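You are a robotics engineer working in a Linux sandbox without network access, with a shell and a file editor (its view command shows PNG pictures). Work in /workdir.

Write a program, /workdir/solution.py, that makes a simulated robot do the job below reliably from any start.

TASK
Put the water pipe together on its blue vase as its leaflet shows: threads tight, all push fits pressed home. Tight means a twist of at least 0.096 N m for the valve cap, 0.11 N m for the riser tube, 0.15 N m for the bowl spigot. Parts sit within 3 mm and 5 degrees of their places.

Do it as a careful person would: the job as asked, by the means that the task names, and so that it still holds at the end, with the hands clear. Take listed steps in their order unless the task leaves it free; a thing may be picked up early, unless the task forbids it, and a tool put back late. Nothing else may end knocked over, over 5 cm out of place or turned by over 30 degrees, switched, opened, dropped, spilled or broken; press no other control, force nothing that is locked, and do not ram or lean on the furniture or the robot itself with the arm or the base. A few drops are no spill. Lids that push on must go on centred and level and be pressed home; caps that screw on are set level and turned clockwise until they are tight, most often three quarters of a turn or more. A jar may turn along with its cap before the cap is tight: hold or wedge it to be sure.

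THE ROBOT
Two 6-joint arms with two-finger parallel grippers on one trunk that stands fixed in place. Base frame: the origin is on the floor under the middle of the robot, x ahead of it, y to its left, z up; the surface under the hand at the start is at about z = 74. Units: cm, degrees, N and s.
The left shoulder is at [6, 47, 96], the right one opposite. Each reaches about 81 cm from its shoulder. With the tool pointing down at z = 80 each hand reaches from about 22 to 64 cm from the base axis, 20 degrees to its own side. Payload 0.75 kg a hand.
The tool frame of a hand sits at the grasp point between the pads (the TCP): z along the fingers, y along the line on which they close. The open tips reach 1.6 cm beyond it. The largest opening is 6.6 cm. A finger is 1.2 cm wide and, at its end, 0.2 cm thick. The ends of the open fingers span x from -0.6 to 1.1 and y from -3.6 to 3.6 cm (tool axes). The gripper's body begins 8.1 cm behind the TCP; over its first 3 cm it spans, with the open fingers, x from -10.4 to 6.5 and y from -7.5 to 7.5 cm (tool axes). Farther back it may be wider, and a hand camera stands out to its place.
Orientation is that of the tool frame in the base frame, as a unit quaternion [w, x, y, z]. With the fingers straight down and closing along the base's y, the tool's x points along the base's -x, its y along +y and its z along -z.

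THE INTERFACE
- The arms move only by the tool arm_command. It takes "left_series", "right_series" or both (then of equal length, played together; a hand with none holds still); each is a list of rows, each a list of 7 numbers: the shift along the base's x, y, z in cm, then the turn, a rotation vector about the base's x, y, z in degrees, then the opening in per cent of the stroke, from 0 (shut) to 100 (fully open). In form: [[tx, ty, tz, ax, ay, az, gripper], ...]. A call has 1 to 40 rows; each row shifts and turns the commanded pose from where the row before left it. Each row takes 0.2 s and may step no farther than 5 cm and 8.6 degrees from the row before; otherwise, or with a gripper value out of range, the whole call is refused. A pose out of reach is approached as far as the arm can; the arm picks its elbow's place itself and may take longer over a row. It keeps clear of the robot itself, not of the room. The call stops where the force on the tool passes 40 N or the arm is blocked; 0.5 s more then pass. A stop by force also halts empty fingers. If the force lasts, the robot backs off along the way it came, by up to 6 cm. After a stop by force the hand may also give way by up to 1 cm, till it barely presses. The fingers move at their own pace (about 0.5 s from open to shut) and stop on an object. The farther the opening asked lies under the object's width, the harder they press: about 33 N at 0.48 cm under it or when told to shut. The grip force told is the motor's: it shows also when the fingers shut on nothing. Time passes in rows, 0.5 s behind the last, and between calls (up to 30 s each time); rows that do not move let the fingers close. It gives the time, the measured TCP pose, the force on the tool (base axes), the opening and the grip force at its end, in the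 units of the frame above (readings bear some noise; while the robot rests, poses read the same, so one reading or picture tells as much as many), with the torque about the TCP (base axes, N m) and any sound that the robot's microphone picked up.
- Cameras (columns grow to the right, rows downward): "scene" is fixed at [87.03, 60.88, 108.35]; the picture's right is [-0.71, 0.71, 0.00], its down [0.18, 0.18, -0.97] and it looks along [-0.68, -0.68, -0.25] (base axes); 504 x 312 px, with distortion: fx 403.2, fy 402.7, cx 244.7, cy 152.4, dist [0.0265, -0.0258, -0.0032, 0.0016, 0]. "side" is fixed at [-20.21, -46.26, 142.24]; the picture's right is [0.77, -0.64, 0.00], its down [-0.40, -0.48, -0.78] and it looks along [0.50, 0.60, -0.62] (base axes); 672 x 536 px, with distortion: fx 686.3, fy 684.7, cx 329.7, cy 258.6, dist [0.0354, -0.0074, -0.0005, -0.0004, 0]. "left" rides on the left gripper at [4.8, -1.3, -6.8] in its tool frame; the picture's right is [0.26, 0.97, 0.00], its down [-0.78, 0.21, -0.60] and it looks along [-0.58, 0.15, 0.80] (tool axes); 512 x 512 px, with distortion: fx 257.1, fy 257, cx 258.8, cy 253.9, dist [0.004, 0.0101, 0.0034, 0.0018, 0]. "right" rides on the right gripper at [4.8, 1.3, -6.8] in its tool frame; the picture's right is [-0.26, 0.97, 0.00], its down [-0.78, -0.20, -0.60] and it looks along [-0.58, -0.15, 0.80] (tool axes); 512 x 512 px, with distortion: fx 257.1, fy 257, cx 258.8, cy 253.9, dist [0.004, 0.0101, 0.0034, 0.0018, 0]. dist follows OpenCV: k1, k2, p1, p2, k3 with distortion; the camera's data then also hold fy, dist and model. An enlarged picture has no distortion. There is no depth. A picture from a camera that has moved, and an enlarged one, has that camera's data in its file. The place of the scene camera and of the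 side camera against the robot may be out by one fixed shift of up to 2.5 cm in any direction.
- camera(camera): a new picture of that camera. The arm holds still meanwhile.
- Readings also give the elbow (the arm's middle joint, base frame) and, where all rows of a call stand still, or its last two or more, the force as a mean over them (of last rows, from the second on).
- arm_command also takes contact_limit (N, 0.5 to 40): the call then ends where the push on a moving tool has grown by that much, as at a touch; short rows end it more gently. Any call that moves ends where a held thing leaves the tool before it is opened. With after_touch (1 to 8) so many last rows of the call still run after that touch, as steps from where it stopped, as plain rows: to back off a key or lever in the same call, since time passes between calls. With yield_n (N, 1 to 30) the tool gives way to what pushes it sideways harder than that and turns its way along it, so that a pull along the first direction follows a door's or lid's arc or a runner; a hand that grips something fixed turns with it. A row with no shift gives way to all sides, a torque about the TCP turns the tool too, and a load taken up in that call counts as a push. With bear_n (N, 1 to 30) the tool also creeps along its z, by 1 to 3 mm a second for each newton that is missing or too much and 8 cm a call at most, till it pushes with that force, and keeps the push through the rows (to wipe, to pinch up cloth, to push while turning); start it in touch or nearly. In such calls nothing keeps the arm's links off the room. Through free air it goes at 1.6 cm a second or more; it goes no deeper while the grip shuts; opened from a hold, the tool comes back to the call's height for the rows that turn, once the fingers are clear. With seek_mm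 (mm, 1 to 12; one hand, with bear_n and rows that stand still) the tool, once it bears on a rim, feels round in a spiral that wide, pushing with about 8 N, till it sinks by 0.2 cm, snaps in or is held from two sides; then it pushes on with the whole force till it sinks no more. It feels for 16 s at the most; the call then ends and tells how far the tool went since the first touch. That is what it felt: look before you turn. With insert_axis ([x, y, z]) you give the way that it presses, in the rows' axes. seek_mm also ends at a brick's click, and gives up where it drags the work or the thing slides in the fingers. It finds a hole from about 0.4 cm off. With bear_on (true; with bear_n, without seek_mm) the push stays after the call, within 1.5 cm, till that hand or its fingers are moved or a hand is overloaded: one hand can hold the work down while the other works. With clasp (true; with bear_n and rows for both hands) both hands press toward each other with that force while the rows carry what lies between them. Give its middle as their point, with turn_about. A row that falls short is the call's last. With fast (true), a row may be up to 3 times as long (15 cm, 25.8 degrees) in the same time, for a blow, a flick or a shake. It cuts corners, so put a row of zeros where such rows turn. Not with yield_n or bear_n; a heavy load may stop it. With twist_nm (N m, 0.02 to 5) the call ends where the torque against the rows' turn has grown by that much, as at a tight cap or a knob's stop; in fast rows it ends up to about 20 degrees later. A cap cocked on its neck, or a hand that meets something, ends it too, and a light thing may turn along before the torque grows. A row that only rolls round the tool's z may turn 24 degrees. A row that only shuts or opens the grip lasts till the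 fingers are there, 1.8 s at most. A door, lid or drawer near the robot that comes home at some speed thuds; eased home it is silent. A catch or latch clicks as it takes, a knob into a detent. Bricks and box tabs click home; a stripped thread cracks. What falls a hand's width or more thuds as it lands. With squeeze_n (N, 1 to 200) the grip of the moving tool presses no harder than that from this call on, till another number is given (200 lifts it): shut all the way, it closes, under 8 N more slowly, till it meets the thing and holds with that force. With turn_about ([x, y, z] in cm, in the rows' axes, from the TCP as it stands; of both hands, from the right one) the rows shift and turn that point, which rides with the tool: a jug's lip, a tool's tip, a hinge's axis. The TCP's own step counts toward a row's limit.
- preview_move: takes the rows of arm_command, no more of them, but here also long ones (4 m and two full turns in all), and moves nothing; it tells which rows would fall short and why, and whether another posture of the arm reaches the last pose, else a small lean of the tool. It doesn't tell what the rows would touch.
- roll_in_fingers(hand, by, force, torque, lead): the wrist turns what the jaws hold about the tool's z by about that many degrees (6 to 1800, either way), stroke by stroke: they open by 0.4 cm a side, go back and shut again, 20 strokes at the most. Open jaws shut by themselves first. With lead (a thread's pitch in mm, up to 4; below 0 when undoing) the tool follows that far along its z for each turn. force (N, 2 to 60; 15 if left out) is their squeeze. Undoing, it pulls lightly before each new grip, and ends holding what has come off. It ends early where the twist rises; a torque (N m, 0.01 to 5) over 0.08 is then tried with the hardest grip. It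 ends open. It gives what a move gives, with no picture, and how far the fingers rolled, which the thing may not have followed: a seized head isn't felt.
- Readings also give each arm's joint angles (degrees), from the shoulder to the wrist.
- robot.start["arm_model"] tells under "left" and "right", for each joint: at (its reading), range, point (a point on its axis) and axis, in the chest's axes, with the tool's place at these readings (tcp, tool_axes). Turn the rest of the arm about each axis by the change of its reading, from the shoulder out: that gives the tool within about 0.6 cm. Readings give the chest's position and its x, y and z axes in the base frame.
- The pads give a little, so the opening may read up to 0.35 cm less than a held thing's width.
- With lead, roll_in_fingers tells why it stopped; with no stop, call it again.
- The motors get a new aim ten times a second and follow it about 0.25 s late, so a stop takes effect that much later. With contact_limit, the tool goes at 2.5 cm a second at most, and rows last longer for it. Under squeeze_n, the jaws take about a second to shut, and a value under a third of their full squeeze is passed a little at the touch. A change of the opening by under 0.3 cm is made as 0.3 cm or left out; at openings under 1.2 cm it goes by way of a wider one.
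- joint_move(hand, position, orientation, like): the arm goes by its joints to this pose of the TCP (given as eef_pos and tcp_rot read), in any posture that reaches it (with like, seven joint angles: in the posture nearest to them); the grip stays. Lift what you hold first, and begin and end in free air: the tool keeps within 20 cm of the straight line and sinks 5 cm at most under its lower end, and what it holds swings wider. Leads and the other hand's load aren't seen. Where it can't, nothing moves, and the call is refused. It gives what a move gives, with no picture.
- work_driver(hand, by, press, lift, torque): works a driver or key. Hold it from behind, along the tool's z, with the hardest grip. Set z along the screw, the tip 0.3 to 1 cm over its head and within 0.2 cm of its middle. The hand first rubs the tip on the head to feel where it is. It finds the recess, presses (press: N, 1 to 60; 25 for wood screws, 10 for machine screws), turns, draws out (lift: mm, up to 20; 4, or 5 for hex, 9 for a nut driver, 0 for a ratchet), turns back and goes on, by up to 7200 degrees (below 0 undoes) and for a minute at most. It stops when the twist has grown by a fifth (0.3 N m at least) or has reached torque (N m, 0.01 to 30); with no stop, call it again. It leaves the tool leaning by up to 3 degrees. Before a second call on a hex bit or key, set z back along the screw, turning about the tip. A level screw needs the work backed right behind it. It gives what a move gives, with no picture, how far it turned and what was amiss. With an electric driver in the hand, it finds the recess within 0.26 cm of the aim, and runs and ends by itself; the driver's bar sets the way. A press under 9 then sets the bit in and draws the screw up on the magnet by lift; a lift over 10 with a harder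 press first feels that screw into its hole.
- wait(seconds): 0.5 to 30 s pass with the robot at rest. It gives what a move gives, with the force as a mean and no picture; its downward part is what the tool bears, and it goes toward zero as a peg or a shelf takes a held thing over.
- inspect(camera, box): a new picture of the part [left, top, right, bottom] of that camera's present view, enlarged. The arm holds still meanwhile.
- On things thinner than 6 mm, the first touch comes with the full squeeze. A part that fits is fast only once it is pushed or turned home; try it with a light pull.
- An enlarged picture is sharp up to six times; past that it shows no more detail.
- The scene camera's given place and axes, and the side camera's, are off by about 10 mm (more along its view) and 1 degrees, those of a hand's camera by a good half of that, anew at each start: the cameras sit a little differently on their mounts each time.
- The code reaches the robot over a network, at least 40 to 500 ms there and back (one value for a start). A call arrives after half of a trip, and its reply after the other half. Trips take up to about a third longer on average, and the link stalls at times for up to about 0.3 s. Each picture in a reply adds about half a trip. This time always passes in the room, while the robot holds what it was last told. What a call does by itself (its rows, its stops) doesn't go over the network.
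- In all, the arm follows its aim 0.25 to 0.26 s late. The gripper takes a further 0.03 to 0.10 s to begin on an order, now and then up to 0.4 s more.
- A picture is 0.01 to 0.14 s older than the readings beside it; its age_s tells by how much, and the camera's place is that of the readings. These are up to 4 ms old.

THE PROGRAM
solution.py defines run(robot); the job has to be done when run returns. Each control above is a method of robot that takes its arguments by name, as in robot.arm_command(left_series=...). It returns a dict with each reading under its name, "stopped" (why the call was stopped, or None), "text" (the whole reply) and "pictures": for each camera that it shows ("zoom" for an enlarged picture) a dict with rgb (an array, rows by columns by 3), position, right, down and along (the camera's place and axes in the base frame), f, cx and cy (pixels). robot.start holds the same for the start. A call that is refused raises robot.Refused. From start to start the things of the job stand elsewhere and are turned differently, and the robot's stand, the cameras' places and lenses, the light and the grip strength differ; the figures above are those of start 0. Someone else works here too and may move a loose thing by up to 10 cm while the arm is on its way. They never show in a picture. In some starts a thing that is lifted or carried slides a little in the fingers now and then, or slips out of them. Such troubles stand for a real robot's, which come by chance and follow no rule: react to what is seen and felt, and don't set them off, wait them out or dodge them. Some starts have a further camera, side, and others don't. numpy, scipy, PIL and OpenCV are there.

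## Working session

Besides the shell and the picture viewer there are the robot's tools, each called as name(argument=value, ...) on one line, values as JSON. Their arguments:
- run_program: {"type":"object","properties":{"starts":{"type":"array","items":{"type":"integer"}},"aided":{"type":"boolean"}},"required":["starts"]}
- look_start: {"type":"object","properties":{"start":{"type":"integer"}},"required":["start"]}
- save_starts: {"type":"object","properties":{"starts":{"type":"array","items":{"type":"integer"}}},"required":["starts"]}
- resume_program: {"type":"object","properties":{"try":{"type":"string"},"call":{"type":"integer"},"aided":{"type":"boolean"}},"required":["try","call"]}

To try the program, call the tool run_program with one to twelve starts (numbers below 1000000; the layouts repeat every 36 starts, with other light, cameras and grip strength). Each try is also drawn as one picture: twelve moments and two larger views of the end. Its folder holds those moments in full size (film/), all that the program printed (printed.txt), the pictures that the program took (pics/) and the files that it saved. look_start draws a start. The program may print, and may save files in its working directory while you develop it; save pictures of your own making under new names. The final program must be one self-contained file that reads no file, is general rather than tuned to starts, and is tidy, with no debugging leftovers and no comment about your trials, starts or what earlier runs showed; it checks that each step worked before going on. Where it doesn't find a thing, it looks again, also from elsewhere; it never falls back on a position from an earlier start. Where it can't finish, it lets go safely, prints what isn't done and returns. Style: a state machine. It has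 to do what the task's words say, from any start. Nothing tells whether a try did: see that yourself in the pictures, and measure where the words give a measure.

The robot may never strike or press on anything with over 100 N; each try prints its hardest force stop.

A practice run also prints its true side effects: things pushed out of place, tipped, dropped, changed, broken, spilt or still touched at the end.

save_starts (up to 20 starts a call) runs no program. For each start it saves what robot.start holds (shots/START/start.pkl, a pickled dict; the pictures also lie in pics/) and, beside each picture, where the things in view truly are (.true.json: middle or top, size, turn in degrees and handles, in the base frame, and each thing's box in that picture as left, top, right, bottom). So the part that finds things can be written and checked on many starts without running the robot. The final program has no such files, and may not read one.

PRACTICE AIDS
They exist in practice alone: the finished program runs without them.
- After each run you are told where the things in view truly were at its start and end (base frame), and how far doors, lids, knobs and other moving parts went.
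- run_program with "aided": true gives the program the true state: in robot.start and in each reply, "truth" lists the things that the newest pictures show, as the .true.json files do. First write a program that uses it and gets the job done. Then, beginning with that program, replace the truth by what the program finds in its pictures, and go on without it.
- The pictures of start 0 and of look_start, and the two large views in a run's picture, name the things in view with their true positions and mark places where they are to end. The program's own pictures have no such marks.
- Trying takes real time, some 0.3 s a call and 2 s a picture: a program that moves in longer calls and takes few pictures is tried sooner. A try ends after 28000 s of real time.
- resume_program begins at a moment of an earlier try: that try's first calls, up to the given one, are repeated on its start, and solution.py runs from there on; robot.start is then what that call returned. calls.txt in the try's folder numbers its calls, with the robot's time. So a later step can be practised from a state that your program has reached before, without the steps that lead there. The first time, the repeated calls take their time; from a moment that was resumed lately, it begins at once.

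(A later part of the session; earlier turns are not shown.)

run_program(starts=[37,38,40,41,43,44,45,47,49,51,6], aided=true)

```text
start 37: the program ran to its end; ended at 2833 s after 1374 calls; force stops 2, the hardest at 40 N; side effects: none; picture: runs/040_start37/film.png
truly, at the start (base frame, cm): water pipe vase middle [60.0, -4.6, 79.2], turned -42.0 degrees; valve ball middle [48.5, 15.5, 76.8], turned -90.0 degrees; brass collar middle [44.0, -2.5, 75.3], turned 93.0 degrees; green stem bead middle [37.3, -13.7, 75.5], turned -63.0 degrees; coal dish middle [61.8, -21.9, 74.8], turned -95.0 degrees; coal lid middle [45.6, -10.8, 75.6], turned -133.0 degrees; large white seal middle [36.4, 22.5, 75.2], turned -1.0 degrees; water pipe hub middle [61.5, 13.9, 76.6], turned 130.0 degrees; valve cap middle [28.4, 4.0, 75.0], turned 179.0 degrees; small black seal middle [61.3, 29.1, 74.9], turned 103.0 degrees; hose spigot middle [34.7, -5.6, 74.9], turned 56.0 degrees; riser tube middle [36.3, 12.0, 75.0], turned -69.0 degrees; bowl spigot middle [44.0, 8.1, 75.4], turned -174.0 degrees; orange bowl seal middle [29.4, -14.9, 75.0], turned -141.0 degrees; clay pipe head middle [37.5, -24.7, 76.6], turned -81.0 degrees; dome stud middle [33.1, 41.6, 76.8], turned -90.0 degrees
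truly, at the end (base frame, cm): water pipe vase middle [35.7, 11.5, 79.2], turned -95.0 degrees; valve ball middle [38.2, 14.7, 88.2], turned -128.0 degrees; brass collar middle [35.6, 11.5, 90.5], turned 154.0 degrees; green stem bead middle [35.7, 11.5, 93.3], turned -83.0 degrees; coal dish middle [35.6, 11.5, 95.6], turned -32.0 degrees; coal lid middle [35.7, 11.5, 103.4], turned -135.0 degrees; large white seal middle [35.7, 11.6, 84.1], turned -131.0 degrees; water pipe hub middle [35.7, 11.6, 83.0], turned -128.0 degrees; valve cap middle [38.2, 14.8, 88.6], turned 167.0 degrees; small black seal middle [33.1, 8.3, 88.9], turned 38.0 degrees; hose spigot middle [33.1, 8.3, 90.6], turned -119.0 degrees; riser tube middle [35.7, 11.6, 91.8], turned -138.0 degrees; bowl spigot middle [35.7, 11.6, 96.5], turned 127.0 degrees; orange bowl seal middle [35.7, 11.6, 97.4], turned -126.0 degrees; clay pipe head middle [35.7, 11.6, 99.8], turned -43.0 degrees; dome stud middle [33.1, 41.6, 76.8], turned -90.0 degrees

start 38: the program ran to its end; ended at 2329 s after 1231 calls; force stops 1, the hardest at 40 N; side effects: none; picture: runs/040_start38/film.png
truly, at the start (base frame, cm): water pipe vase middle [41.9, 17.0, 79.2], turned -88.0 degrees; valve ball middle [43.5, 35.5, 76.8], turned -90.0 degrees; brass collar middle [40.5, 3.6, 75.3], turned 40.0 degrees; green stem bead middle [40.3, -4.6, 75.5], turned 65.0 degrees; coal dish middle [56.8, -2.5, 74.8], turned 167.0 degrees; coal lid middle [28.2, 4.3, 75.6], turned -64.0 degrees; large white seal middle [32.1, 33.8, 75.2], turned -135.0 degrees; water pipe hub middle [55.9, 27.2, 76.6], turned -4.0 degrees; valve cap middle [39.5, 37.3, 75.0], turned -4.0 degrees; small black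 seal middle [57.0, 34.0, 74.9], turned -1.0 degrees; hose spigot middle [25.6, -3.4, 74.9], turned -114.0 degrees; riser tube middle [26.6, 14.6, 75.0], turned 90.0 degrees; bowl spigot middle [32.1, 26.5, 75.4], turned -6.0 degrees; orange bowl seal middle [25.5, 20.5, 75.0], turned -13.0 degrees; clay pipe head middle [55.1, 14.1, 76.6], turned 130.0 degrees; oak cap rail middle [45.5, 54.9, 75.3], turned 0.0 degrees
truly, at the end (base frame, cm): water pipe vase middle [41.4, 18.1, 79.2], turned -145.0 degrees; valve ball middle [42.9, 22.0, 88.2], turned -139.0 degrees; brass collar middle [41.5, 18.1, 90.5], turned -68.0 degrees; green stem bead middle [41.4, 18.1, 93.3], turned 52.0 degrees; coal dish middle [41.5, 18.0, 95.6], turned 123.0 degrees; coal lid middle [41.5, 18.0, 103.4], turned -40.0 degrees; large white seal middle [41.5, 18.1, 84.1], turned -137.0 degrees; water pipe hub middle [41.5, 18.1, 83.0], turned -110.0 degrees; valve cap middle [42.8, 22.0, 88.6], turned -57.0 degrees; small black seal middle [40.1, 14.3, 88.9], turned 100.0 degrees; hose spigot middle [40.1, 14.3, 90.6], turned 135.0 degrees; riser tube middle [41.5, 18.1, 91.8], turned -176.0 degrees; bowl spigot middle [41.5, 18.1, 96.5], turned 93.0 degrees; orange bowl seal middle [41.5, 18.1, 97.4], turned 108.0 degrees; clay pipe head middle [41.4, 18.1, 99.8], turned -156.0 degrees; dome stud middle [28.1, 61.6, 76.8], turned -90.0 degrees

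start 40: the program ran to its end; ended at 2402 s after 1275 calls; force stops 0; side effects: none; picture: runs/040_start40/film.png
truly, at the start (base frame, cm): water pipe vase middle [50.0, -3.3, 79.2], turned 92.0 degrees; valve ball middle [43.5, 15.5, 76.8], turned -90.0 degrees; brass collar middle [35.3, -2.1, 75.3], turned 170.0 degrees; green stem bead middle [27.8, -14.2, 75.5], turned 63.0 degrees; coal dish middle [53.2, -18.2, 74.8], turned -79.0 degrees; coal lid middle [39.5, -18.2, 75.6], turned 166.0 degrees; large white seal middle [32.1, 8.3, 75.2], turned -100.0 degrees; water pipe hub middle [39.3, 23.6, 76.6], turned -172.0 degrees; valve cap middle [28.3, 20.2, 75.0], turned 156.0 degrees; small black seal middle [35.9, -9.5, 74.9], turned -125.0 degrees; hose spigot middle [50.7, 9.1, 74.9], turned 18.0 degrees; riser tube middle [59.3, 5.6, 75.0], turned 142.0 degrees; bowl spigot middle [61.8, -5.3, 75.4], turned 65.0 degrees; orange bowl seal middle [45.7, -29.5, 75.0], turned -173.0 degrees; clay pipe head middle [37.2, -28.3, 76.6], turned 158.0 degrees; oak cap rail middle [45.5, 34.9, 75.3], turned 0.0 degrees
truly, at the end (base frame, cm): water pipe vase middle [32.2, 11.2, 79.2], turned -41.0 degrees; valve ball middle [34.4, 14.6, 88.2], turned -64.0 degrees; brass collar middle [32.2, 11.1, 90.5], turned 114.0 degrees; green stem bead middle [32.2, 11.2, 93.3], turned 70.0 degrees; coal dish middle [32.1, 11.1, 95.6], turned 23.0 degrees; coal lid middle [32.2, 11.2, 103.4], turned -172.0 degrees; large white seal middle [32.2, 11.2, 84.1], turned 81.0 degrees; water pipe hub middle [32.2, 11.2, 83.0], turned -122.0 degrees; valve cap middle [34.3, 14.6, 88.6], turned 147.0 degrees; small black seal middle [30.0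, 7.7, 88.9], turned -124.0 degrees; hose spigot middle [30.0, 7.7, 90.6], turned -35.0 degrees; riser tube middle [32.2, 11.2, 91.8], turned 148.0 degrees; bowl spigot middle [32.2, 11.2, 96.5], turned 100.0 degrees; orange bowl seal middle [32.2, 11.2, 97.4], turned -23.0 degrees; clay pipe head middle [32.2, 11.2, 99.8], turned -167.0 degrees; dome stud middle [28.1, 45.4, 76.8], turned -90.0 degrees

start 41: the program ran to its end; ended at 2483 s after 1355 calls; force stops 0; side effects: none; picture: runs/040_start41/film.png
truly, at the start (base frame, cm): water pipe vase middle [55.0, -3.5, 79.2], turned -65.0 degrees; valve ball middle [43.5, 15.5, 76.8], turned -90.0 degrees; brass collar middle [30.7, -9.1, 75.3], turned -87.0 degrees; green stem bead middle [36.5, 11.7, 75.5], turned 110.0 degrees; coal dish middle [57.9, -20.3, 74.8], turned 168.0 degrees; coal lid middle [33.9, -26.5, 75.6], turned -124.0 degrees; large white seal middle [41.8, -7.7, 75.2], turned 112.0 degrees; water pipe hub middle [57.3, 23.5, 76.6], turned -118.0 degrees; valve cap middle [57.7, 10.2, 75.0], turned 65.0 degrees; small black seal middle [51.2, 9.2, 74.9], turned -5.0 degrees; hose spigot middle [34.2, 21.3, 74.9], turned 70.0 degrees; riser tube middle [38.5, 27.8, 75.0], turned -100.0 degrees; bowl spigot middle [46.1, -16.7, 75.4], turned -173.0 degrees; orange bowl seal middle [37.8, 0.5, 75.0], turned 0.0 degrees; clay pipe head middle [32.2, -17.5, 76.6], turned 74.0 degrees; oak cap rail middle [45.5, 34.9, 75.3], turned 0.0 degrees
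truly, at the end (base frame, cm): water pipe vase middle [38.6, -11.0, 79.2], turned 20.0 degrees; valve ball middle [40.4, -14.6, 88.2], turned 148.0 degrees; brass collar middle [38.5, -10.9, 90.5], turned -106.0 degrees; green stem bead middle [38.5, -11.1, 93.3], turned 130.0 degrees; coal dish middle [38.5, -11.1, 95.6], turned 162.0 degrees; coal lid middle [38.4, -10.9, 103.4], turned 180.0 degrees; large white seal middle [38.5, -11.0, 84.1], turned 172.0 degrees; water pipe hub middle [38.5, -11.0, 83.0], turned 117.0 degrees; valve cap middle [40.4, -14.6, 88.6], turned -66.0 degrees; small black seal middle [36.6, -7.4, 88.9], turned -98.0 degrees; hose spigot middle [36.6, -7.4, 90.6], turned 117.0 degrees; riser tube middle [38.5, -11.0, 91.8], turned -3.0 degrees; bowl spigot middle [38.5, -11.0, 96.5], turned 62.0 degrees; orange bowl seal middle [38.5, -11.0, 97.4], turned 23.0 degrees; clay pipe head middle [38.5, -11.0, 99.8], turned 73.0 degrees; dome stud middle [28.1, 41.6, 76.8], turned -90.0 degrees

start 43: the program ran to its end; ended at 2546 s after 1353 calls; force stops 0; side effects: none; picture: runs/040_start43/film.png
truly, at the start (base frame, cm): water pipe vase middle [43.3, 1.8, 79.2], turned -97.0 degrees; valve ball middle [38.5, 20.5, 76.8], turned -90.0 degrees; brass collar middle [31.5, 15.9, 75.3], turned 53.0 degrees; green stem bead middle [34.3, -15.9, 75.5], turned 135.0 degrees; coal dish middle [48.9, -20.6, 74.8], turned -50.0 degrees; coal lid middle [23.2, 19.7, 75.6], turned 152.0 degrees; large white seal middle [23.1, -1.6, 75.2], turned -145.0 degrees; water pipe hub middle [50.4, 25.0, 76.6], turned 75.0 degrees; valve cap middle [54.3, 14.6, 75.0], turned 159.0 degrees; small black seal middle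 [31.8, -4.9, 74.9], turned -171.0 degrees; hose spigot middle [31.2, 22.5, 74.9], turned -119.0 degrees; riser tube middle [36.7, 33.3, 75.0], turned 122.0 degrees; bowl spigot middle [55.8, -3.8, 75.4], turned -82.0 degrees; orange bowl seal middle [21.6, -23.5, 75.0], turned -134.0 degrees; clay pipe head middle [26.1, -12.4, 76.6], turned -84.0 degrees; oak cap rail middle [40.5, 39.9, 75.3], turned 0.0 degrees
truly, at the end (base frame, cm): water pipe vase middle [34.0, -7.3, 79.2], turned -19.0 degrees; valve ball middle [36.8, -10.3, 88.2], turned 1.0 degrees; brass collar middle [34.0, -7.3, 90.5], turned -35.0 degrees; green stem bead middle [34.1, -7.3, 93.3], turned 129.0 degrees; coal dish middle [34.1, -7.3, 95.6], turned 137.0 degrees; coal lid middle [34.1, -7.3, 103.4], turned -106.0 degrees; large white seal middle [34.1, -7.3, 84.1], turned -142.0 degrees; water pipe hub middle [34.1, -7.3, 83.0], turned 133.0 degrees; valve cap middle [36.8, -10.3, 88.6], turned 50.0 degrees; small black seal middle [31.3, -4.3, 88.9], turned -156.0 degrees; hose spigot middle [31.3, -4.3, 90.6], turned 134.0 degrees; riser tube middle [34.1, -7.3, 91.8], turned 155.0 degrees; bowl spigot middle [34.1, -7.3, 96.5], turned -71.0 degrees; orange bowl seal middle [34.1, -7.3, 97.4], turned 129.0 degrees; clay pipe head middle [34.1, -7.3, 99.8], turned -58.0 degrees; dome stud middle [27.9, 46.6, 76.8], turned -90.0 degrees

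start 44: the program ran to its end; ended at 2501 s after 1159 calls; force stops 0; side effects: none; picture: runs/040_start44/film.png
truly, at the start (base frame, cm): water pipe vase middle [53.3, -17.2, 79.2], turned -78.0 degrees; valve ball middle [43.5, 5.5, 76.8], turned -90.0 degrees; brass collar middle [37.7, -13.1, 75.3], turned 178.0 degrees; green stem bead middle [30.8, -28.0, 75.5], turned -171.0 degrees; coal dish middle [57.2, -35.5, 74.8], turned -22.0 degrees; coal lid middle [27.2, -14.3, 75.6], turned -153.0 degrees; large white seal middle [37.0, -5.5, 75.2], turned -32.0 degrees; water pipe hub middle [42.6, 16.8, 76.6], turned 75.0 degrees; valve cap middle [28.7, 23.3, 75.0], turned -34.0 degrees; small black seal middle [26.8, 3.0, 74.9], turned 59.0 degrees; hose spigot middle [34.7, 5.8, 74.9], turned -101.0 degrees; riser tube middle [36.8, -19.5, 75.0], turned -60.0 degrees; bowl spigot middle [31.0, 14.8, 75.4], turned -61.0 degrees; orange bowl seal middle [40.1, -38.4, 75.0], turned 66.0 degrees; clay pipe head middle [42.9, -29.8, 76.6], turned -10.0 degrees; oak cap rail middle [45.5, 24.9, 75.3], turned 0.0 degrees
truly, at the end (base frame, cm): water pipe vase middle [47.3, -21.6, 79.2], turned 177.0 degrees; valve ball middle [49.5, -25.0, 88.2], turned -36.0 degrees; brass collar middle [47.3, -21.6, 90.5], turned -70.0 degrees; green stem bead middle [47.3, -21.6, 93.3], turned -136.0 degrees; coal dish middle [47.3, -21.6, 95.6], turned -139.0 degrees; coal lid middle [47.4, -21.5, 103.4], turned 130.0 degrees; large white seal middle [47.3, -21.6, 84.2], turned -164.0 degrees; water pipe hub middle [47.3, -21.6, 83.0], turned 122.0 degrees; valve cap middle [49.5, -25.1, 88.6], turned -23.0 degrees; small black seal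 middle [45.1, -18.1, 88.9], turned 81.0 degrees; hose spigot middle [45.1, -18.1, 90.6], turned -84.0 degrees; riser tube middle [47.3, -21.6, 91.8], turned -177.0 degrees; bowl spigot middle [47.3, -21.6, 96.5], turned -113.0 degrees; orange bowl seal middle [47.3, -21.6, 97.4], turned 17.0 degrees; clay pipe head middle [47.4, -21.6, 99.8], turned -16.0 degrees; dome stud middle [28.1, 43.0, 76.8], turned -90.0 degrees

start 45: the program ran to its end; ended at 691 s after 303 calls; force stops 0; side effects: none; picture: runs/040_start45/film.png
truly, at the start (base frame, cm): water pipe vase middle [47.2, -15.7, 79.2], turned -178.0 degrees; valve ball middle [48.5, 5.5, 76.8], turned -90.0 degrees; brass collar middle [36.5, -19.2, 75.3], turned 46.0 degrees; green stem bead middle [59.5, -21.2, 75.5], turned -118.0 degrees; coal dish middle [55.0, -36.5, 74.8], turned 102.0 degrees; coal lid middle [59.7, -7.1, 75.6], turned -114.0 degrees; large white seal middle [40.4, -1.8, 75.2], turned 35.0 degrees; water pipe hub middle [54.3, -2.3, 76.6], turned 156.0 degrees; valve cap middle [40.7, 10.0, 75.0], turned 137.0 degrees; small black seal middle [30.0, -4.2, 74.9], turned 150.0 degrees; hose spigot middle [51.4, -25.9, 74.9], turned 24.0 degrees; riser tube middle [37.9, 16.8, 75.0], turned 90.0 degrees; bowl spigot middle [58.9, 19.7, 75.4], turned -176.0 degrees; orange bowl seal middle [42.7, -26.0, 75.0], turned -101.0 degrees; clay pipe head middle [42.5, -36.0, 76.6], turned -15.0 degrees; dome stud middle [33.1, 31.6, 76.8], turned -90.0 degrees
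truly, at the end (base frame, cm): water pipe vase middle [45.1, -16.7, 79.2], turned -165.0 degrees; valve ball middle [48.5, 5.5, 76.8], turned -90.0 degrees; brass collar middle [36.5, -19.2, 75.3], turned 46.0 degrees; green stem bead middle [59.5, -21.2, 75.5], turned -118.0 degrees; coal dish middle [55.0, -36.5, 74.8], turned 102.0 degrees; coal lid middle [34.1, 5.0, 75.6], turned -150.0 degrees; large white seal middle [34.9, -26.4, 75.2], turned 49.0 degrees; water pipe hub middle [54.3, -2.3, 76.6], turned 156.0 degrees; valve cap middle [40.7, 10.0, 75.0], turned 137.0 degrees; small black seal middle [30.0, -4.2, 74.9], turned 150.0 degrees; hose spigot middle [51.4, -25.9, 74.9], turned 24.0 degrees; riser tube middle [37.9, 16.8, 75.0], turned 90.0 degrees; bowl spigot middle [58.9, 19.7, 75.4], turned -176.0 degrees; orange bowl seal middle [42.7, -26.0, 75.0], turned -101.0 degrees; clay pipe head middle [42.5, -36.0, 76.6], turned -15.0 degrees; dome stud middle [33.1, 39.2, 76.8], turned -90.0 degrees

start 47: the program ran to its end; ended at 101 s after 65 calls; force stops 0; side effects: none; picture: runs/040_start47/film.png
truly, at the start (base frame, cm): water pipe vase middle [50.4, -4.0, 79.2], turned 147.0 degrees; valve ball middle [43.5, 15.5, 76.8], turned -90.0 degrees; brass collar middle [56.3, -32.8, 75.3], turned -123.0 degrees; green stem bead middle [26.7, -22.0, 75.5], turned 90.0 degrees; coal dish middle [49.8, -21.3, 74.8], turned 97.0 degrees; coal lid middle [36.4, -18.3, 75.6], turned -76.0 degrees; large white seal middle [30.9, -7.3, 75.2], turned 118.0 degrees; water pipe hub middle [46.3, 23.3, 76.6], turned 139.0 degrees; valve cap middle [57.3, 10.2, 75.0], turned -91.0 degrees; small black seal middle [33.6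, 21.0, 74.9], turned -109.0 degrees; hose spigot middle [31.9, 13.1, 74.9], turned -29.0 degrees; riser tube middle [57.9, 25.1, 75.0], turned 57.0 degrees; bowl spigot middle [61.4, -19.8, 75.4], turned -85.0 degrees; orange bowl seal middle [26.7, -16.2, 75.0], turned -102.0 degrees; clay pipe head middle [36.8, -29.2, 76.6], turned -126.0 degrees; oak cap rail middle [45.5, 34.9, 75.3], turned 0.0 degrees
truly, at the end (base frame, cm): water pipe vase middle [50.4, -4.0, 79.2], turned 147.0 degrees; valve ball middle [43.5, 15.5, 76.8], turned -90.0 degrees; brass collar middle [56.3, -32.8, 75.3], turned -123.0 degrees; green stem bead middle [26.7, -22.0, 75.5], turned 90.0 degrees; coal dish middle [49.8, -21.3, 74.8], turned 97.0 degrees; coal lid middle [36.4, -18.3, 75.6], turned -76.0 degrees; large white seal middle [30.9, -7.3, 75.2], turned 118.0 degrees; water pipe hub middle [46.3, 23.3, 76.6], turned 139.0 degrees; valve cap middle [57.3, 10.2, 75.0], turned -91.0 degrees; small black seal middle [33.6, 21.0, 74.9], turned -109.0 degrees; hose spigot middle [31.9, 13.1, 74.9], turned -29.0 degrees; riser tube middle [57.9, 25.1, 75.0], turned 57.0 degrees; bowl spigot middle [61.4, -19.8, 75.4], turned -85.0 degrees; orange bowl seal middle [26.7, -16.2, 75.0], turned -102.0 degrees; clay pipe head middle [36.8, -29.2, 76.6], turned -126.0 degrees; oak cap rail middle [45.5, 34.9, 75.3], turned 0.0 degrees
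solution.py:702: RuntimeWarning: Mean of empty slice.
  uv = self.outline.uv - self.outline.uv.mean(0)
  ret = um.true_divide(

start 49: the program ran to its end; ended at 1734 s after 920 calls; force stops 0; side effects: wp collar is still touched; picture: runs/040_start49/film.png
truly, at the start (base frame, cm): water pipe vase middle [50.4, -7.2, 79.2], turned -63.0 degrees; valve ball middle [38.5, 5.5, 76.8], turned -90.0 degrees; brass collar middle [25.0, -30.9, 75.3], turned 133.0 degrees; green stem bead middle [41.0, -29.9, 75.5], turned 95.0 degrees; coal dish middle [51.3, -27.4, 74.8], turned 4.0 degrees; coal lid middle [22.7, -39.1, 75.6], turned -117.0 degrees; large white seal middle [32.2, 0.6, 75.2], turned -174.0 degrees; water pipe hub middle [46.4, 11.5, 76.6], turned -125.0 degrees; valve cap middle [25.5, -1.5, 75.0], turned 97.0 degrees; small black seal middle [41.6, 18.5, 74.9], turned 124.0 degrees; hose spigot middle [42.6, -39.7, 74.9], turned 104.0 degrees; riser tube middle [32.8, -19.2, 75.0], turned 31.0 degrees; bowl spigot middle [33.2, -9.6, 75.4], turned 172.0 degrees; orange bowl seal middle [21.8, -18.4, 75.0], turned -122.0 degrees; clay pipe head middle [32.5, -37.3, 76.6], turned -102.0 degrees; oak cap rail middle [40.5, 24.9, 75.3], turned 0.0 degrees
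truly, at the end (base frame, cm): water pipe vase middle [41.0, -12.6, 79.2], turned -12.0 degrees; valve ball middle [42.8, -16.3, 88.2], turned -147.0 degrees; brass collar middle [28.1, -42.8, 110.8], turned 174.0 degrees; green stem bead middle [41.0, -29.9, 75.5], turned 95.0 degrees; coal dish middle [51.3, -27.4, 74.8], turned 4.0 degrees; coal lid middle [22.7, -39.1, 75.6], turned -117.0 degrees; large white seal middle [41.0, -12.6, 84.2], turned -152.0 degrees; water pipe hub middle [41.0, -12.6, 83.0], turned 116.0 degrees; valve cap middle [42.8, -16.3, 88.6], turned -17.0 degrees; small black seal middle [39.2, -8.9, 88.9], turned 31.0 degrees; hose spigot middle [39.2, -8.9, 90.6], turned -145.0 degrees; riser tube middle [41.0, -12.6, 91.8], turned -171.0 degrees; bowl spigot middle [33.2, -9.6, 75.4], turned 172.0 degrees; orange bowl seal middle [21.8, -18.4, 75.0], turned -122.0 degrees; clay pipe head middle [32.5, -37.3, 76.6], turned -102.0 degrees; dome stud middle [27.9, 43.0, 76.8], turned -90.0 degrees

start 51: the program ran to its end; ended at 407 s after 164 calls; force stops 2, the hardest at 40 N; side effects: wp vase is still touched; picture: runs/040_start51/film.png
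truly, at the start (base frame, cm): water pipe vase middle [55.0, -1.6, 79.2], turned 77.0 degrees; valve ball middle [43.5, 15.5, 76.8], turned -90.0 degrees; brass collar middle [35.0, -8.9, 75.3], turned 122.0 degrees; green stem bead middle [42.0, -6.4, 75.5], turned -142.0 degrees; coal dish middle [55.5, -23.1, 74.8], turned -68.0 degrees; coal lid middle [39.7, -17.2, 75.6], turned -125.0 degrees; large white seal middle [38.8, 1.6, 75.2], turned 180.0 degrees; water pipe hub middle [58.2, 13.1, 76.6], turned -1.0 degrees; valve cap middle [24.9, 6.3, 75.0], turned 102.0 degrees; small black seal middle [28.7, -4.4, 74.9], turned -111.0 degrees; hose spigot middle [38.2, 11.9, 74.9], turned -13.0 degrees; riser tube middle [32.1, 25.0, 75.0], turned -110.0 degrees; bowl spigot middle [28.3, 16.5, 75.4], turned -153.0 degrees; orange bowl seal middle [29.4, -17.2, 75.0], turned 110.0 degrees; clay pipe head middle [42.0, -27.6, 76.6], turned 154.0 degrees; oak cap rail middle [45.5, 34.9, 75.3], turned 0.0 degrees
truly, at the end (base frame, cm): water pipe vase middle [28.1, 41.4, 106.3], turned 121.0 degrees; valve ball middle [43.5, 15.5, 76.8], turned -90.0 degrees; brass collar middle [35.0, -8.9, 75.3], turned 122.0 degrees; green stem bead middle [42.0, -6.4, 75.5], turned -142.0 degrees; coal dish middle [55.5, -23.1, 74.8], turned -68.0 degrees; coal lid middle [39.7, -17.2, 75.6], turned -125.0 degrees; large white seal middle [34.6, 1.4, 75.2], turned -177.0 degrees; water pipe hub middle [58.2, 13.1, 76.6], turned -1.0 degrees; valve cap middle [24.9, 6.3, 75.0], turned 102.0 degrees; small black seal middle [28.7, -4.4, 74.9], turned -111.0 degrees; hose spigot middle [33.0, 18.7, 74.9], turned 43.0 degrees; riser tube middle [32.1, 25.0, 75.0], turned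 -110.0 degrees; bowl spigot middle [27.9, -10.3, 75.4], turned -107.0 degrees; orange bowl seal middle [29.4, -17.2, 75.0], turned 110.0 degrees; clay pipe head middle [42.0, -27.6, 76.6], turned 154.0 degrees; dome stud middle [28.1, 41.6, 76.8], turned -90.0 degrees

start 6: the program ran to its end; ended at 1584 s after 713 calls; force stops 0; side effects: none; picture: runs/040_start6/film.png
truly, at the start (base frame, cm): water pipe vase middle [40.8, -13.7, 79.2], turned -88.0 degrees; valve ball middle [38.5, 5.5, 76.8], turned -90.0 degrees; brass collar middle [57.4, -13.8, 75.3], turned 17.0 degrees; green stem bead middle [35.8, -40.1, 75.5], turned -179.0 degrees; coal dish middle [53.2, -31.2, 74.8], turned 87.0 degrees; coal lid middle [39.1, -26.6, 75.6], turned -111.0 degrees; large white seal middle [48.1, -2.7, 75.2], turned 95.0 degrees; water pipe hub middle [50.0, 9.4, 76.6], turned 72.0 degrees; valve cap middle [55.7, -4.0, 75.0], turned -15.0 degrees; small black seal middle [53.1, 19.0, 74.9], turned -11.0 degrees; hose spigot middle [24.7, -38.2, 74.9], turned -95.0 degrees; riser tube middle [22.6, -17.3, 75.0], turned 115.0 degrees; bowl spigot middle [27.5, 15.9, 75.4], turned -9.0 degrees; orange bowl seal middle [42.4, -35.4, 75.0], turned -72.0 degrees; clay pipe head middle [26.9, -29.3, 76.6], turned -14.0 degrees; oak cap rail middle [40.5, 24.9, 75.3], turned 0.0 degrees
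truly, at the end (base frame, cm): water pipe vase middle [39.3, -15.0, 79.2], turned -154.0 degrees; valve ball middle [41.8, -18.3, 88.2], turned -145.0 degrees; brass collar middle [57.4, -13.8, 75.3], turned 17.0 degrees; green stem bead middle [35.8, -40.1, 75.5], turned -179.0 degrees; coal dish middle [53.2, -31.2, 74.8], turned 87.0 degrees; coal lid middle [39.1, -26.6, 75.6], turned -111.0 degrees; large white seal middle [39.3, -15.0, 84.2], turned 21.0 degrees; water pipe hub middle [39.3, -15.0, 83.0], turned 127.0 degrees; valve cap middle [41.8, -18.3, 88.6], turned -42.0 degrees; small black seal middle [36.8, -11.8, 88.9], turned -66.0 degrees; hose spigot middle [36.8, -11.8, 90.6], turned -115.0 degrees; riser tube middle [28.0, 1.8, 78.2], turned -136.0 degrees; bowl spigot middle [27.5, 15.9, 75.4], turned -9.0 degrees; orange bowl seal middle [42.4, -35.4, 75.0], turned -72.0 degrees; clay pipe head middle [26.9, -29.3, 76.6], turned -14.0 degrees; dome stud middle [27.9, 39.2, 76.8], turned -90.0 degrees
```

```bash
cd /workdir/dev; ./ov 040; grep "EXP" ../runs/040_start6/log.txt | cut -c1-170; tail -12 ../runs/040_start47/log.txt | cut -c1-200
```

```text
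== 37: 1372 STATE finish  2816s cpu 463 295M
219 In 'set_down': the right arm was stopped: stopped in row 9 (right hand): the force on the tool passed its limit at 40 N; the c
447 In 'take': the valve cap was not seen where it should be.
590 valve cap 0.18 N m.
904 riser 0.24 N m.
1200 bowl spigot 0.39 N m.
1333 The head sits in its place, but one of the push fits was not heard to snap home.
1374 The water pipe is put together.
== 38: 1229 STATE finish  2314s cpu 396 271M
501 valve cap 0.30 N m.
783 riser 0.22 N m.
848 The collar sits in its place, but one of the push fits was not heard to snap home.
1093 bowl spigot 0.41 N m.
1231 The water pipe is put together.
== 40: 1273 STATE finish  2387s cpu 371 292M
510 valve cap 0.19 N m.
817 riser 0.40 N m.
1113 bowl spigot 0.28 N m.
1275 The water pipe is put together.
== 41: 1353 STATE finish  2468s cpu 419 276M
575 valve cap 0.20 N m.
674 In 'fit': the left hand met something on its way.
912 riser 0.22 N m.
929 The riser sits in its place, but one of the push fits was not heard to snap home.
1209 bowl spigot 0.40 N m.
1355 The water pipe is put together.
== 43: 1351 STATE finish  2530s cpu 508 297M
564 valve cap 0.19 N m.
678 In 'fit': the riser did not go in.
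879 In 'screw': the right hand met something on its way.
912 riser 0.35 N m.
928 The riser sits in its place, but one of the push fits was not heard to snap home.
1209 bowl spigot 0.45 N m.
1353 The water pipe is put together.
== 44: 1157 STATE finish  2486s cpu 379 277M
457 valve cap 0.18 N m.
749 riser 0.24 N m.
1020 bowl spigot 0.24 N m.
1159 The water pipe is put together.
== 45: 301 STATE finish white seal 676s cpu 147 221M
163 In 'press': the pipe was not seen where it should be.
174 In 'press': the white seal was not seen where it should be.
202 In 'take': the white seal was not seen where it should be.
215 In 'take': the white seal was not seen where it should be.
231 In 'take': the white seal was not seen where it should be.
241 In 'take': the white seal was not seen where it should be.
254 In 'take': the white seal was not seen where it should be.
268 In 'take': the white seal was not seen where it should be.
280 In 'take': the white seal was not seen where it should be.
299 In 'take': the white seal was not seen where it should be.
303 Not done: white seal, hub, ball, black seal, valve cap, hose spigot, riser, collar, bead, dish, bowl spigot, orange seal, head
== 47:     return self.give_up if self.states == self.STATES else state()
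IndexError: index 0 is out of bounds for axis 0 with size 0
== 49: 917 STATE finish collar 1712s cpu 329 293M
495 valve cap 0.24 N m.
800 riser 0.35 N m.
831 In 'take': the fingers closed to 0.0 cm at the collar.
839 In 'take': the collar was not seen where it should be.
908 In 'choose': the collar was not found.
914 In 'set_down': the collar was not seen where it should be.
920 Not done: collar, bead, dish, bowl spigot, orange seal, head, lid
== 51: 162 STATE finish white seal 396s cpu 170 222M
154 In 'set_down': the left arm was stopped: stopped in row 7 (left hand): the force on the tool passed its limit at 40 N; the com
161 In 'set_down': the left arm was stopped: stopped in row 3 (left hand): the force on the tool passed its limit at 40 N; the com
164 Not done: white seal, hub, ball, black seal, valve cap, hose spigot, riser, collar, bead, dish, bowl spigot, orange seal, head
== 6: 548 STATE choose riser 1231s cpu 229 269M
165 In 'take': the hub slipped out of the left hand.
475 valve cap 0.23 N m.
713 Not done: riser, collar, bead, dish, bowl spigot, orange seal, head, lid
566 EXP before side0 {'snap': 6, 'pop': 3} vase 74.0/79.2/84.5 white 83.0/84.3/85.5 hub 77.0/83.1/89.1
571 EXP   PULL side0 -8.1 {'snap': 6, 'pop': 3} vase 74.0/79.2/84.5 white 83.8/85.0/86.3 hub 77.8/83.8/89.9
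576 EXP   after {'snap': 6, 'pop': 3} vase 74.0/79.2/84.5 white 83.0/84.3/85.5 hub 77.0/83.1/89.1
593 EXP before axis0 {'snap': 7, 'pop': 3} vase 74.0/79.2/84.5 white 82.9/84.2/85.4 hub 76.9/83.0/89.0
598 EXP   PULL axis0 -12.7 {'snap': 7, 'pop': 3} vase 74.1/79.5/85.0 white 83.1/84.4/85.8 hub 77.1/83.3/89.4
603 EXP   after {'snap': 7, 'pop': 3} vase 74.0/79.2/84.5 white 82.9/84.2/85.4 hub 76.9/83.0/89.0
620 EXP before side1 {'snap': 7, 'pop': 4} vase 74.0/79.2/84.5 white 83.0/84.3/85.5 hub 77.0/83.1/89.1
625 EXP   PULL side1 -8.8 {'snap': 7, 'pop': 4} vase 74.0/79.2/84.5 white 84.1/85.4/86.7 hub 78.1/84.2/90.3
630 EXP   after {'snap': 7, 'pop': 4} vase 74.0/79.2/84.5 white 83.0/84.3/85.5 hub 77.0/83.1/89.1
647 EXP before axis1 {'snap': 8, 'pop': 4} vase 74.0/79.2/84.5 white 82.9/84.2/85.4 hub 76.9/83.0/89.0
651 EXP   PULL axis1 -12.1 {'snap': 8, 'pop': 4} vase 74.3/79.8/85.2 white 83.3/84.7/86.0 hub 77.3/83.5/89.6
656 EXP   after {'snap': 8, 'pop': 4} vase 74.0/79.2/84.5 white 82.9/84.2/85.4 hub 76.9/83.0/89.0
673 EXP before side2 {'snap': 8, 'pop': 5} vase 74.0/79.2/84.5 white 83.0/84.3/85.5 hub 77.0/83.1/89.1
677 EXP   PULL side2 -8.4 {'snap': 8, 'pop': 5} vase 74.0/79.2/84.5 white 83.9/85.2/86.5 hub 77.9/84.0/90.1
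682 EXP   after {'snap': 8, 'pop': 5} vase 74.0/79.2/84.5 white 83.0/84.3/85.5 hub 77.0/83.1/89.1
702 EXP before axis2 {'snap': 9, 'pop': 5} vase 74.0/79.2/84.5 white 82.9/84.2/85.4 hub 76.9/83.0/89.0
706 EXP   PULL axis2 -12.8 {'snap': 9, 'pop': 5} vase 74.1/79.7/85.2 white 83.2/84.6/85.9 hub 77.2/83.4/89.5
711 EXP   after {'snap': 9, 'pop': 5} vase 74.0/79.2/84.5 white 82.9/84.2/85.4 hub 76.9/83.0/89.0
    ~~~~~~~~~~~~~^^^^^^^^^^^^^^^^^^^^^^^^^^^^^^
  File "solution.py", line 1353, in identify
    if shot.convinces(fit, rival):
       ~~~~~~~~~~~~~~^^^^^^^^^^^^
  File "solution.py", line 1113, in convinces
    return fit.weakest() > (0.25 if name in LONG else 0.38) and self.tint(fit, name) > 0.3
           ~~~~~~~~~~~^^
  File "solution.py", line 704, in weakest
    halves = [*(axes @ uv.T > 0), abs(self.outline.normal @ axes[0]) > 0.7]
                                                            ~~~~^^^
IndexError: index 0 is out of bounds for axis 0 with size 0
```

```bash
cd /workdir/dev
for s in 37 38 41 43 40 44; do echo "=== $s"; grep "heard\|  Z \|STATE \(press\|screw\|fit\)" ../runs/040_start$s/log.txt | sed -e 's/\[[^]]*\] F /F/' -e 's/ Mz.*{/ {/' -e 's/ cpu.*//' -e 's/ miss.*//' | awk '/STATE fit riser/{p=1} p' | sed -e 's/ [0-9.]*\/\([0-9.]*\)\/[0-9.]*/ \1/g' -e 's/valve [0-9.]* //g' | cut -c1-170; done
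```

```text
=== 37
687 STATE fit riser 1474s
717 STATE screw riser 1558s
921 STATE fit collar 1899s
962 STATE fit bead 1992s
999 STATE fit dish 2064s
1038 STATE fit bowl spigot 2150s
1070 STATE screw bowl spigot 2235s
1219 STATE fit orange seal 2495s
1242 STATE press orange seal 2541s
1252    . arm_ l 4  F[-1.4  0.5 16.5] {'heard': 'snap'}
1258   Z ball 88.2 colla 90.5 bead 93.3 dish 95.6 white 84.2 hub 83.0 black 88.9 hose  90.6 riser 91.8 bowl  96.5 orang 97.4
1259   Z ball 88.2 colla 90.5 bead 93.3 dish 95.6 white 84.2 hub 83.0 black 88.9 hose  90.6 riser 91.8 bowl  96.5 orang 97.4
1272 STATE fit head 2609s
1299 STATE press head 2666s
1311    . arm_ l 3  F[ 4.4 -5.8 20. ] {'heard': 'pop, snap'}
1314 STATE press head 2703s
1316   Z ball 88.2 colla 90.5 bead 93.3 dish 95.6 white 84.1 hub 83.0 black 88.9 hose  90.6 riser 91.8 bowl  96.5 orang 97.4 head 99.8
1329   Z ball 88.2 colla 90.5 bead 93.3 dish 95.6 white 84.1 hub 83.0 black 88.9 hose  90.6 riser 91.8 bowl  96.5 orang 97.4 head 99.8
1333 PRINT The head sits in its place, but one of the push fits was not heard to snap home.
1342 STATE fit lid 2755s
=== 38
585 STATE fit riser 1129s
617 STATE screw riser 1210s
805 STATE fit collar 1520s
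826    . arm_ l 13  F[-0.8  0.4  2.5] {'heard': 'pop'}
827   Z ball 88.4 colla 90.7 white 84.3 hub 83.1 black 89.0 hose  90.7 riser 91.9
830   Z ball 88.3 colla 90.6 white 84.3 hub 83.1 black 89.0 hose  90.7 riser 91.9
830 STATE press collar 1568s
848 PRINT The collar sits in its place, but one of the push fits was not heard to snap home.
860 STATE fit bead 1639s
894 STATE fit dish 1708s
932 STATE fit bowl spigot 1779s
967 STATE screw bowl spigot 1856s
1111 STATE fit orange seal 2085s
1135 STATE press orange seal 2138s
1144    . arm_ l 4  F[-0.5  0.8 23.1] {'heard': 'snap'}
1149   Z ball 88.2 colla 90.5 bead 93.3 dish 95.6 white 84.1 hub 83.0 black 88.9 hose  90.6 riser 91.8 bowl  96.5 orang 97.4
1150   Z ball 88.2 colla 90.5 bead 93.3 dish 95.6 white 84.1 hub 83.0 black 88.9 hose  90.6 riser 91.8 bowl  96.5 orang 97.4
1160 STATE fit head 2186s
1180 STATE press head 2222s
1190    . arm_ l 3  F[ 2.4 -2.  17.6] {'heard': 'snap'}
1195   Z ball 88.2 colla 90.5 bead 93.3 dish 95.6 white 84.1 hub 83.0 black 88.9 hose  90.6 riser 91.8 bowl  96.5 orang 97.4 head 99.8
1196   Z ball 88.2 colla 90.5 bead 93.3 dish 95.6 white 84.1 hub 83.0 black 88.9 hose  90.6 riser 91.8 bowl  96.5 orang 97.4 head 99.8
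1207 STATE fit lid 2278s
=== 41
661 STATE fit riser 1207s
687 STATE fit riser 1273s
717 STATE screw riser 1346s
859    . arm_ r 4  F[5.  6.2 5. ] {'heard': 'pop'}
866   Z ball 88.2 white 84.2 hub 83.0 black 89.0 hose  90.6 riser 91.9
880   Z ball 88.2 white 84.2 hub 83.0 black 89.0 hose  90.7 riser 91.9
915 STATE press riser 1645s
929 PRINT The riser sits in its place, but one of the push fits was not heard to snap home.
939 STATE fit collar 1698s
975 STATE fit bead 1774s
1011 STATE fit dish 1838s
1045 STATE fit bowl spigot 1913s
1077 STATE screw bowl spigot 1990s
1227 STATE fit orange seal 2229s
1250 STATE press orange seal 2272s
1259    . arm_ r 4  F[-2.  -1.5 15.7] {'heard': 'snap'}
1265   Z ball 88.2 colla 90.5 bead 93.3 dish 95.6 white 84.1 hub 83.0 black 88.9 hose  90.6 riser 91.8 bowl  96.5 orang 97.4
1266   Z ball 88.2 colla 90.5 bead 93.3 dish 95.6 white 84.1 hub 83.0 black 88.9 hose  90.6 riser 91.8 bowl  96.5 orang 97.4
1278 STATE fit head 2338s
1304 STATE press head 2384s
1313    . arm_ r 3  F[ 4.2  5.2 16.7] {'heard': 'snap'}
1318   Z ball 88.2 colla 90.5 bead 93.3 dish 95.6 white 84.1 hub 83.0 black 88.9 hose  90.6 riser 91.8 bowl  96.5 orang 97.4 head 99.8
1319   Z ball 88.2 colla 90.5 bead 93.3 dish 95.6 white 84.1 hub 83.0 black 88.9 hose  90.6 riser 91.8 bowl  96.5 orang 97.4 head 99.8
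1329 STATE fit lid 2430s
=== 43
644 STATE fit riser 1216s
679 STATE fit riser 1291s
712 STATE screw riser 1374s
773    . arm_ r 3  F[1.4 3.3 2.5] {'heard': 'pop'}
780   Z ball 88.2 white 84.2 hub 83.0 black 89.0 hose  90.7 riser 92.1
794   Z ball 88.3 white 84.3 hub 83.1 black 89.1 hose  90.8 riser 92.1
893 STATE screw riser 1658s
915 STATE press riser 1698s
928 PRINT The riser sits in its place, but one of the push fits was not heard to snap home.
939 STATE fit collar 1753s
974 STATE fit bead 1824s
1010 STATE fit dish 1894s
1047 STATE fit bowl spigot 1972s
1075 STATE screw bowl spigot 2029s
1226 STATE fit orange seal 2262s
1246 STATE press orange seal 2300s
1253    . arm_ r 4  F[-0.5 -0.3 15.4] {'heard': 'snap'}
1259   Z ball 88.2 colla 90.5 bead 93.3 dish 95.6 white 84.1 hub 83.0 black 88.9 hose  90.6 riser 91.8 bowl  96.5 orang 97.4
1260   Z ball 88.2 colla 90.5 bead 93.3 dish 95.6 white 84.1 hub 83.0 black 88.9 hose  90.6 riser 91.8 bowl  96.5 orang 97.4
1270 STATE fit head 2351s
1294 STATE press head 2411s
1306    . arm_ r 3  F[ 5.   5.6 19.2] {'heard': 'snap'}
1310   Z ball 88.2 colla 90.5 bead 93.3 dish 95.6 white 84.1 hub 83.0 black 88.9 hose  90.6 riser 91.8 bowl  96.5 orang 97.4 head 99.8
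1311   Z ball 88.2 colla 90.5 bead 93.3 dish 95.6 white 84.1 hub 83.0 black 88.9 hose  90.6 riser 91.8 bowl  96.5 orang 97.4 head 99.8
1323 STATE fit lid 2475s
=== 40
616 STATE fit riser 1221s
644 STATE screw riser 1287s
836 STATE fit collar 1588s
874 STATE fit bead 1669s
907 STATE fit dish 1728s
943 STATE fit bowl spigot 1800s
974 STATE screw bowl spigot 1858s
1131 STATE fit orange seal 2104s
1160 STATE press orange seal 2162s
1169    . arm_ l 4  F[ 2.  -1.9 23. ] {'heard': 'snap'}
1175   Z ball 88.2 colla 90.5 bead 93.3 dish 95.6 white 84.2 hub 83.0 black 88.9 hose  90.6 riser 91.8 bowl  96.5 orang 97.4
1176   Z ball 88.2 colla 90.5 bead 93.3 dish 95.6 white 84.2 hub 83.0 black 88.9 hose  90.6 riser 91.8 bowl  96.5 orang 97.4
1189 STATE fit head 2224s
1216 STATE press head 2276s
1226    . arm_ l 4  F[ 3.8 -4.  18.4] {'heard': 'snap'}
1231   Z ball 88.2 colla 90.5 bead 93.3 dish 95.6 white 84.1 hub 83.0 black 88.9 hose  90.6 riser 91.8 bowl  96.5 orang 97.4 head 99.8
1232   Z ball 88.2 colla 90.5 bead 93.3 dish 95.6 white 84.1 hub 83.0 black 88.9 hose  90.6 riser 91.8 bowl  96.5 orang 97.4 head 99.8
1247 STATE fit lid 2338s
=== 44
538 STATE fit riser 1219s
571 STATE screw riser 1301s
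769 STATE fit collar 1667s
804 STATE fit bead 1746s
837 STATE fit dish 1824s
872 STATE fit bowl spigot 1913s
900 STATE screw bowl spigot 1978s
1038 STATE fit orange seal 2230s
1060 STATE press orange seal 2276s
1068    . arm_ r 5  F[ 3.1  2.7 15.9] {'heard': 'snap'}
1075   Z ball 88.2 colla 90.5 bead 93.3 dish 95.6 white 84.2 hub 83.0 black 88.9 hose  90.6 riser 91.8 bowl  96.5 orang 97.4
1076   Z ball 88.2 colla 90.5 bead 93.3 dish 95.6 white 84.2 hub 83.0 black 88.9 hose  90.6 riser 91.8 bowl  96.5 orang 97.4
1085 STATE fit head 2331s
1108 STATE press head 2381s
1120    . arm_ r 3  F[ 5.7  1.4 21.9] {'heard': 'snap'}
1123   Z ball 88.2 colla 90.5 bead 93.3 dish 95.6 white 84.2 hub 83.0 black 88.9 hose  90.6 riser 91.8 bowl  96.5 orang 97.4 head 99.8
1124   Z ball 88.2 colla 90.5 bead 93.3 dish 95.6 white 84.2 hub 83.0 black 88.9 hose  90.6 riser 91.8 bowl  96.5 orang 97.4 head 99.8
1135 STATE fit lid 2445s
```

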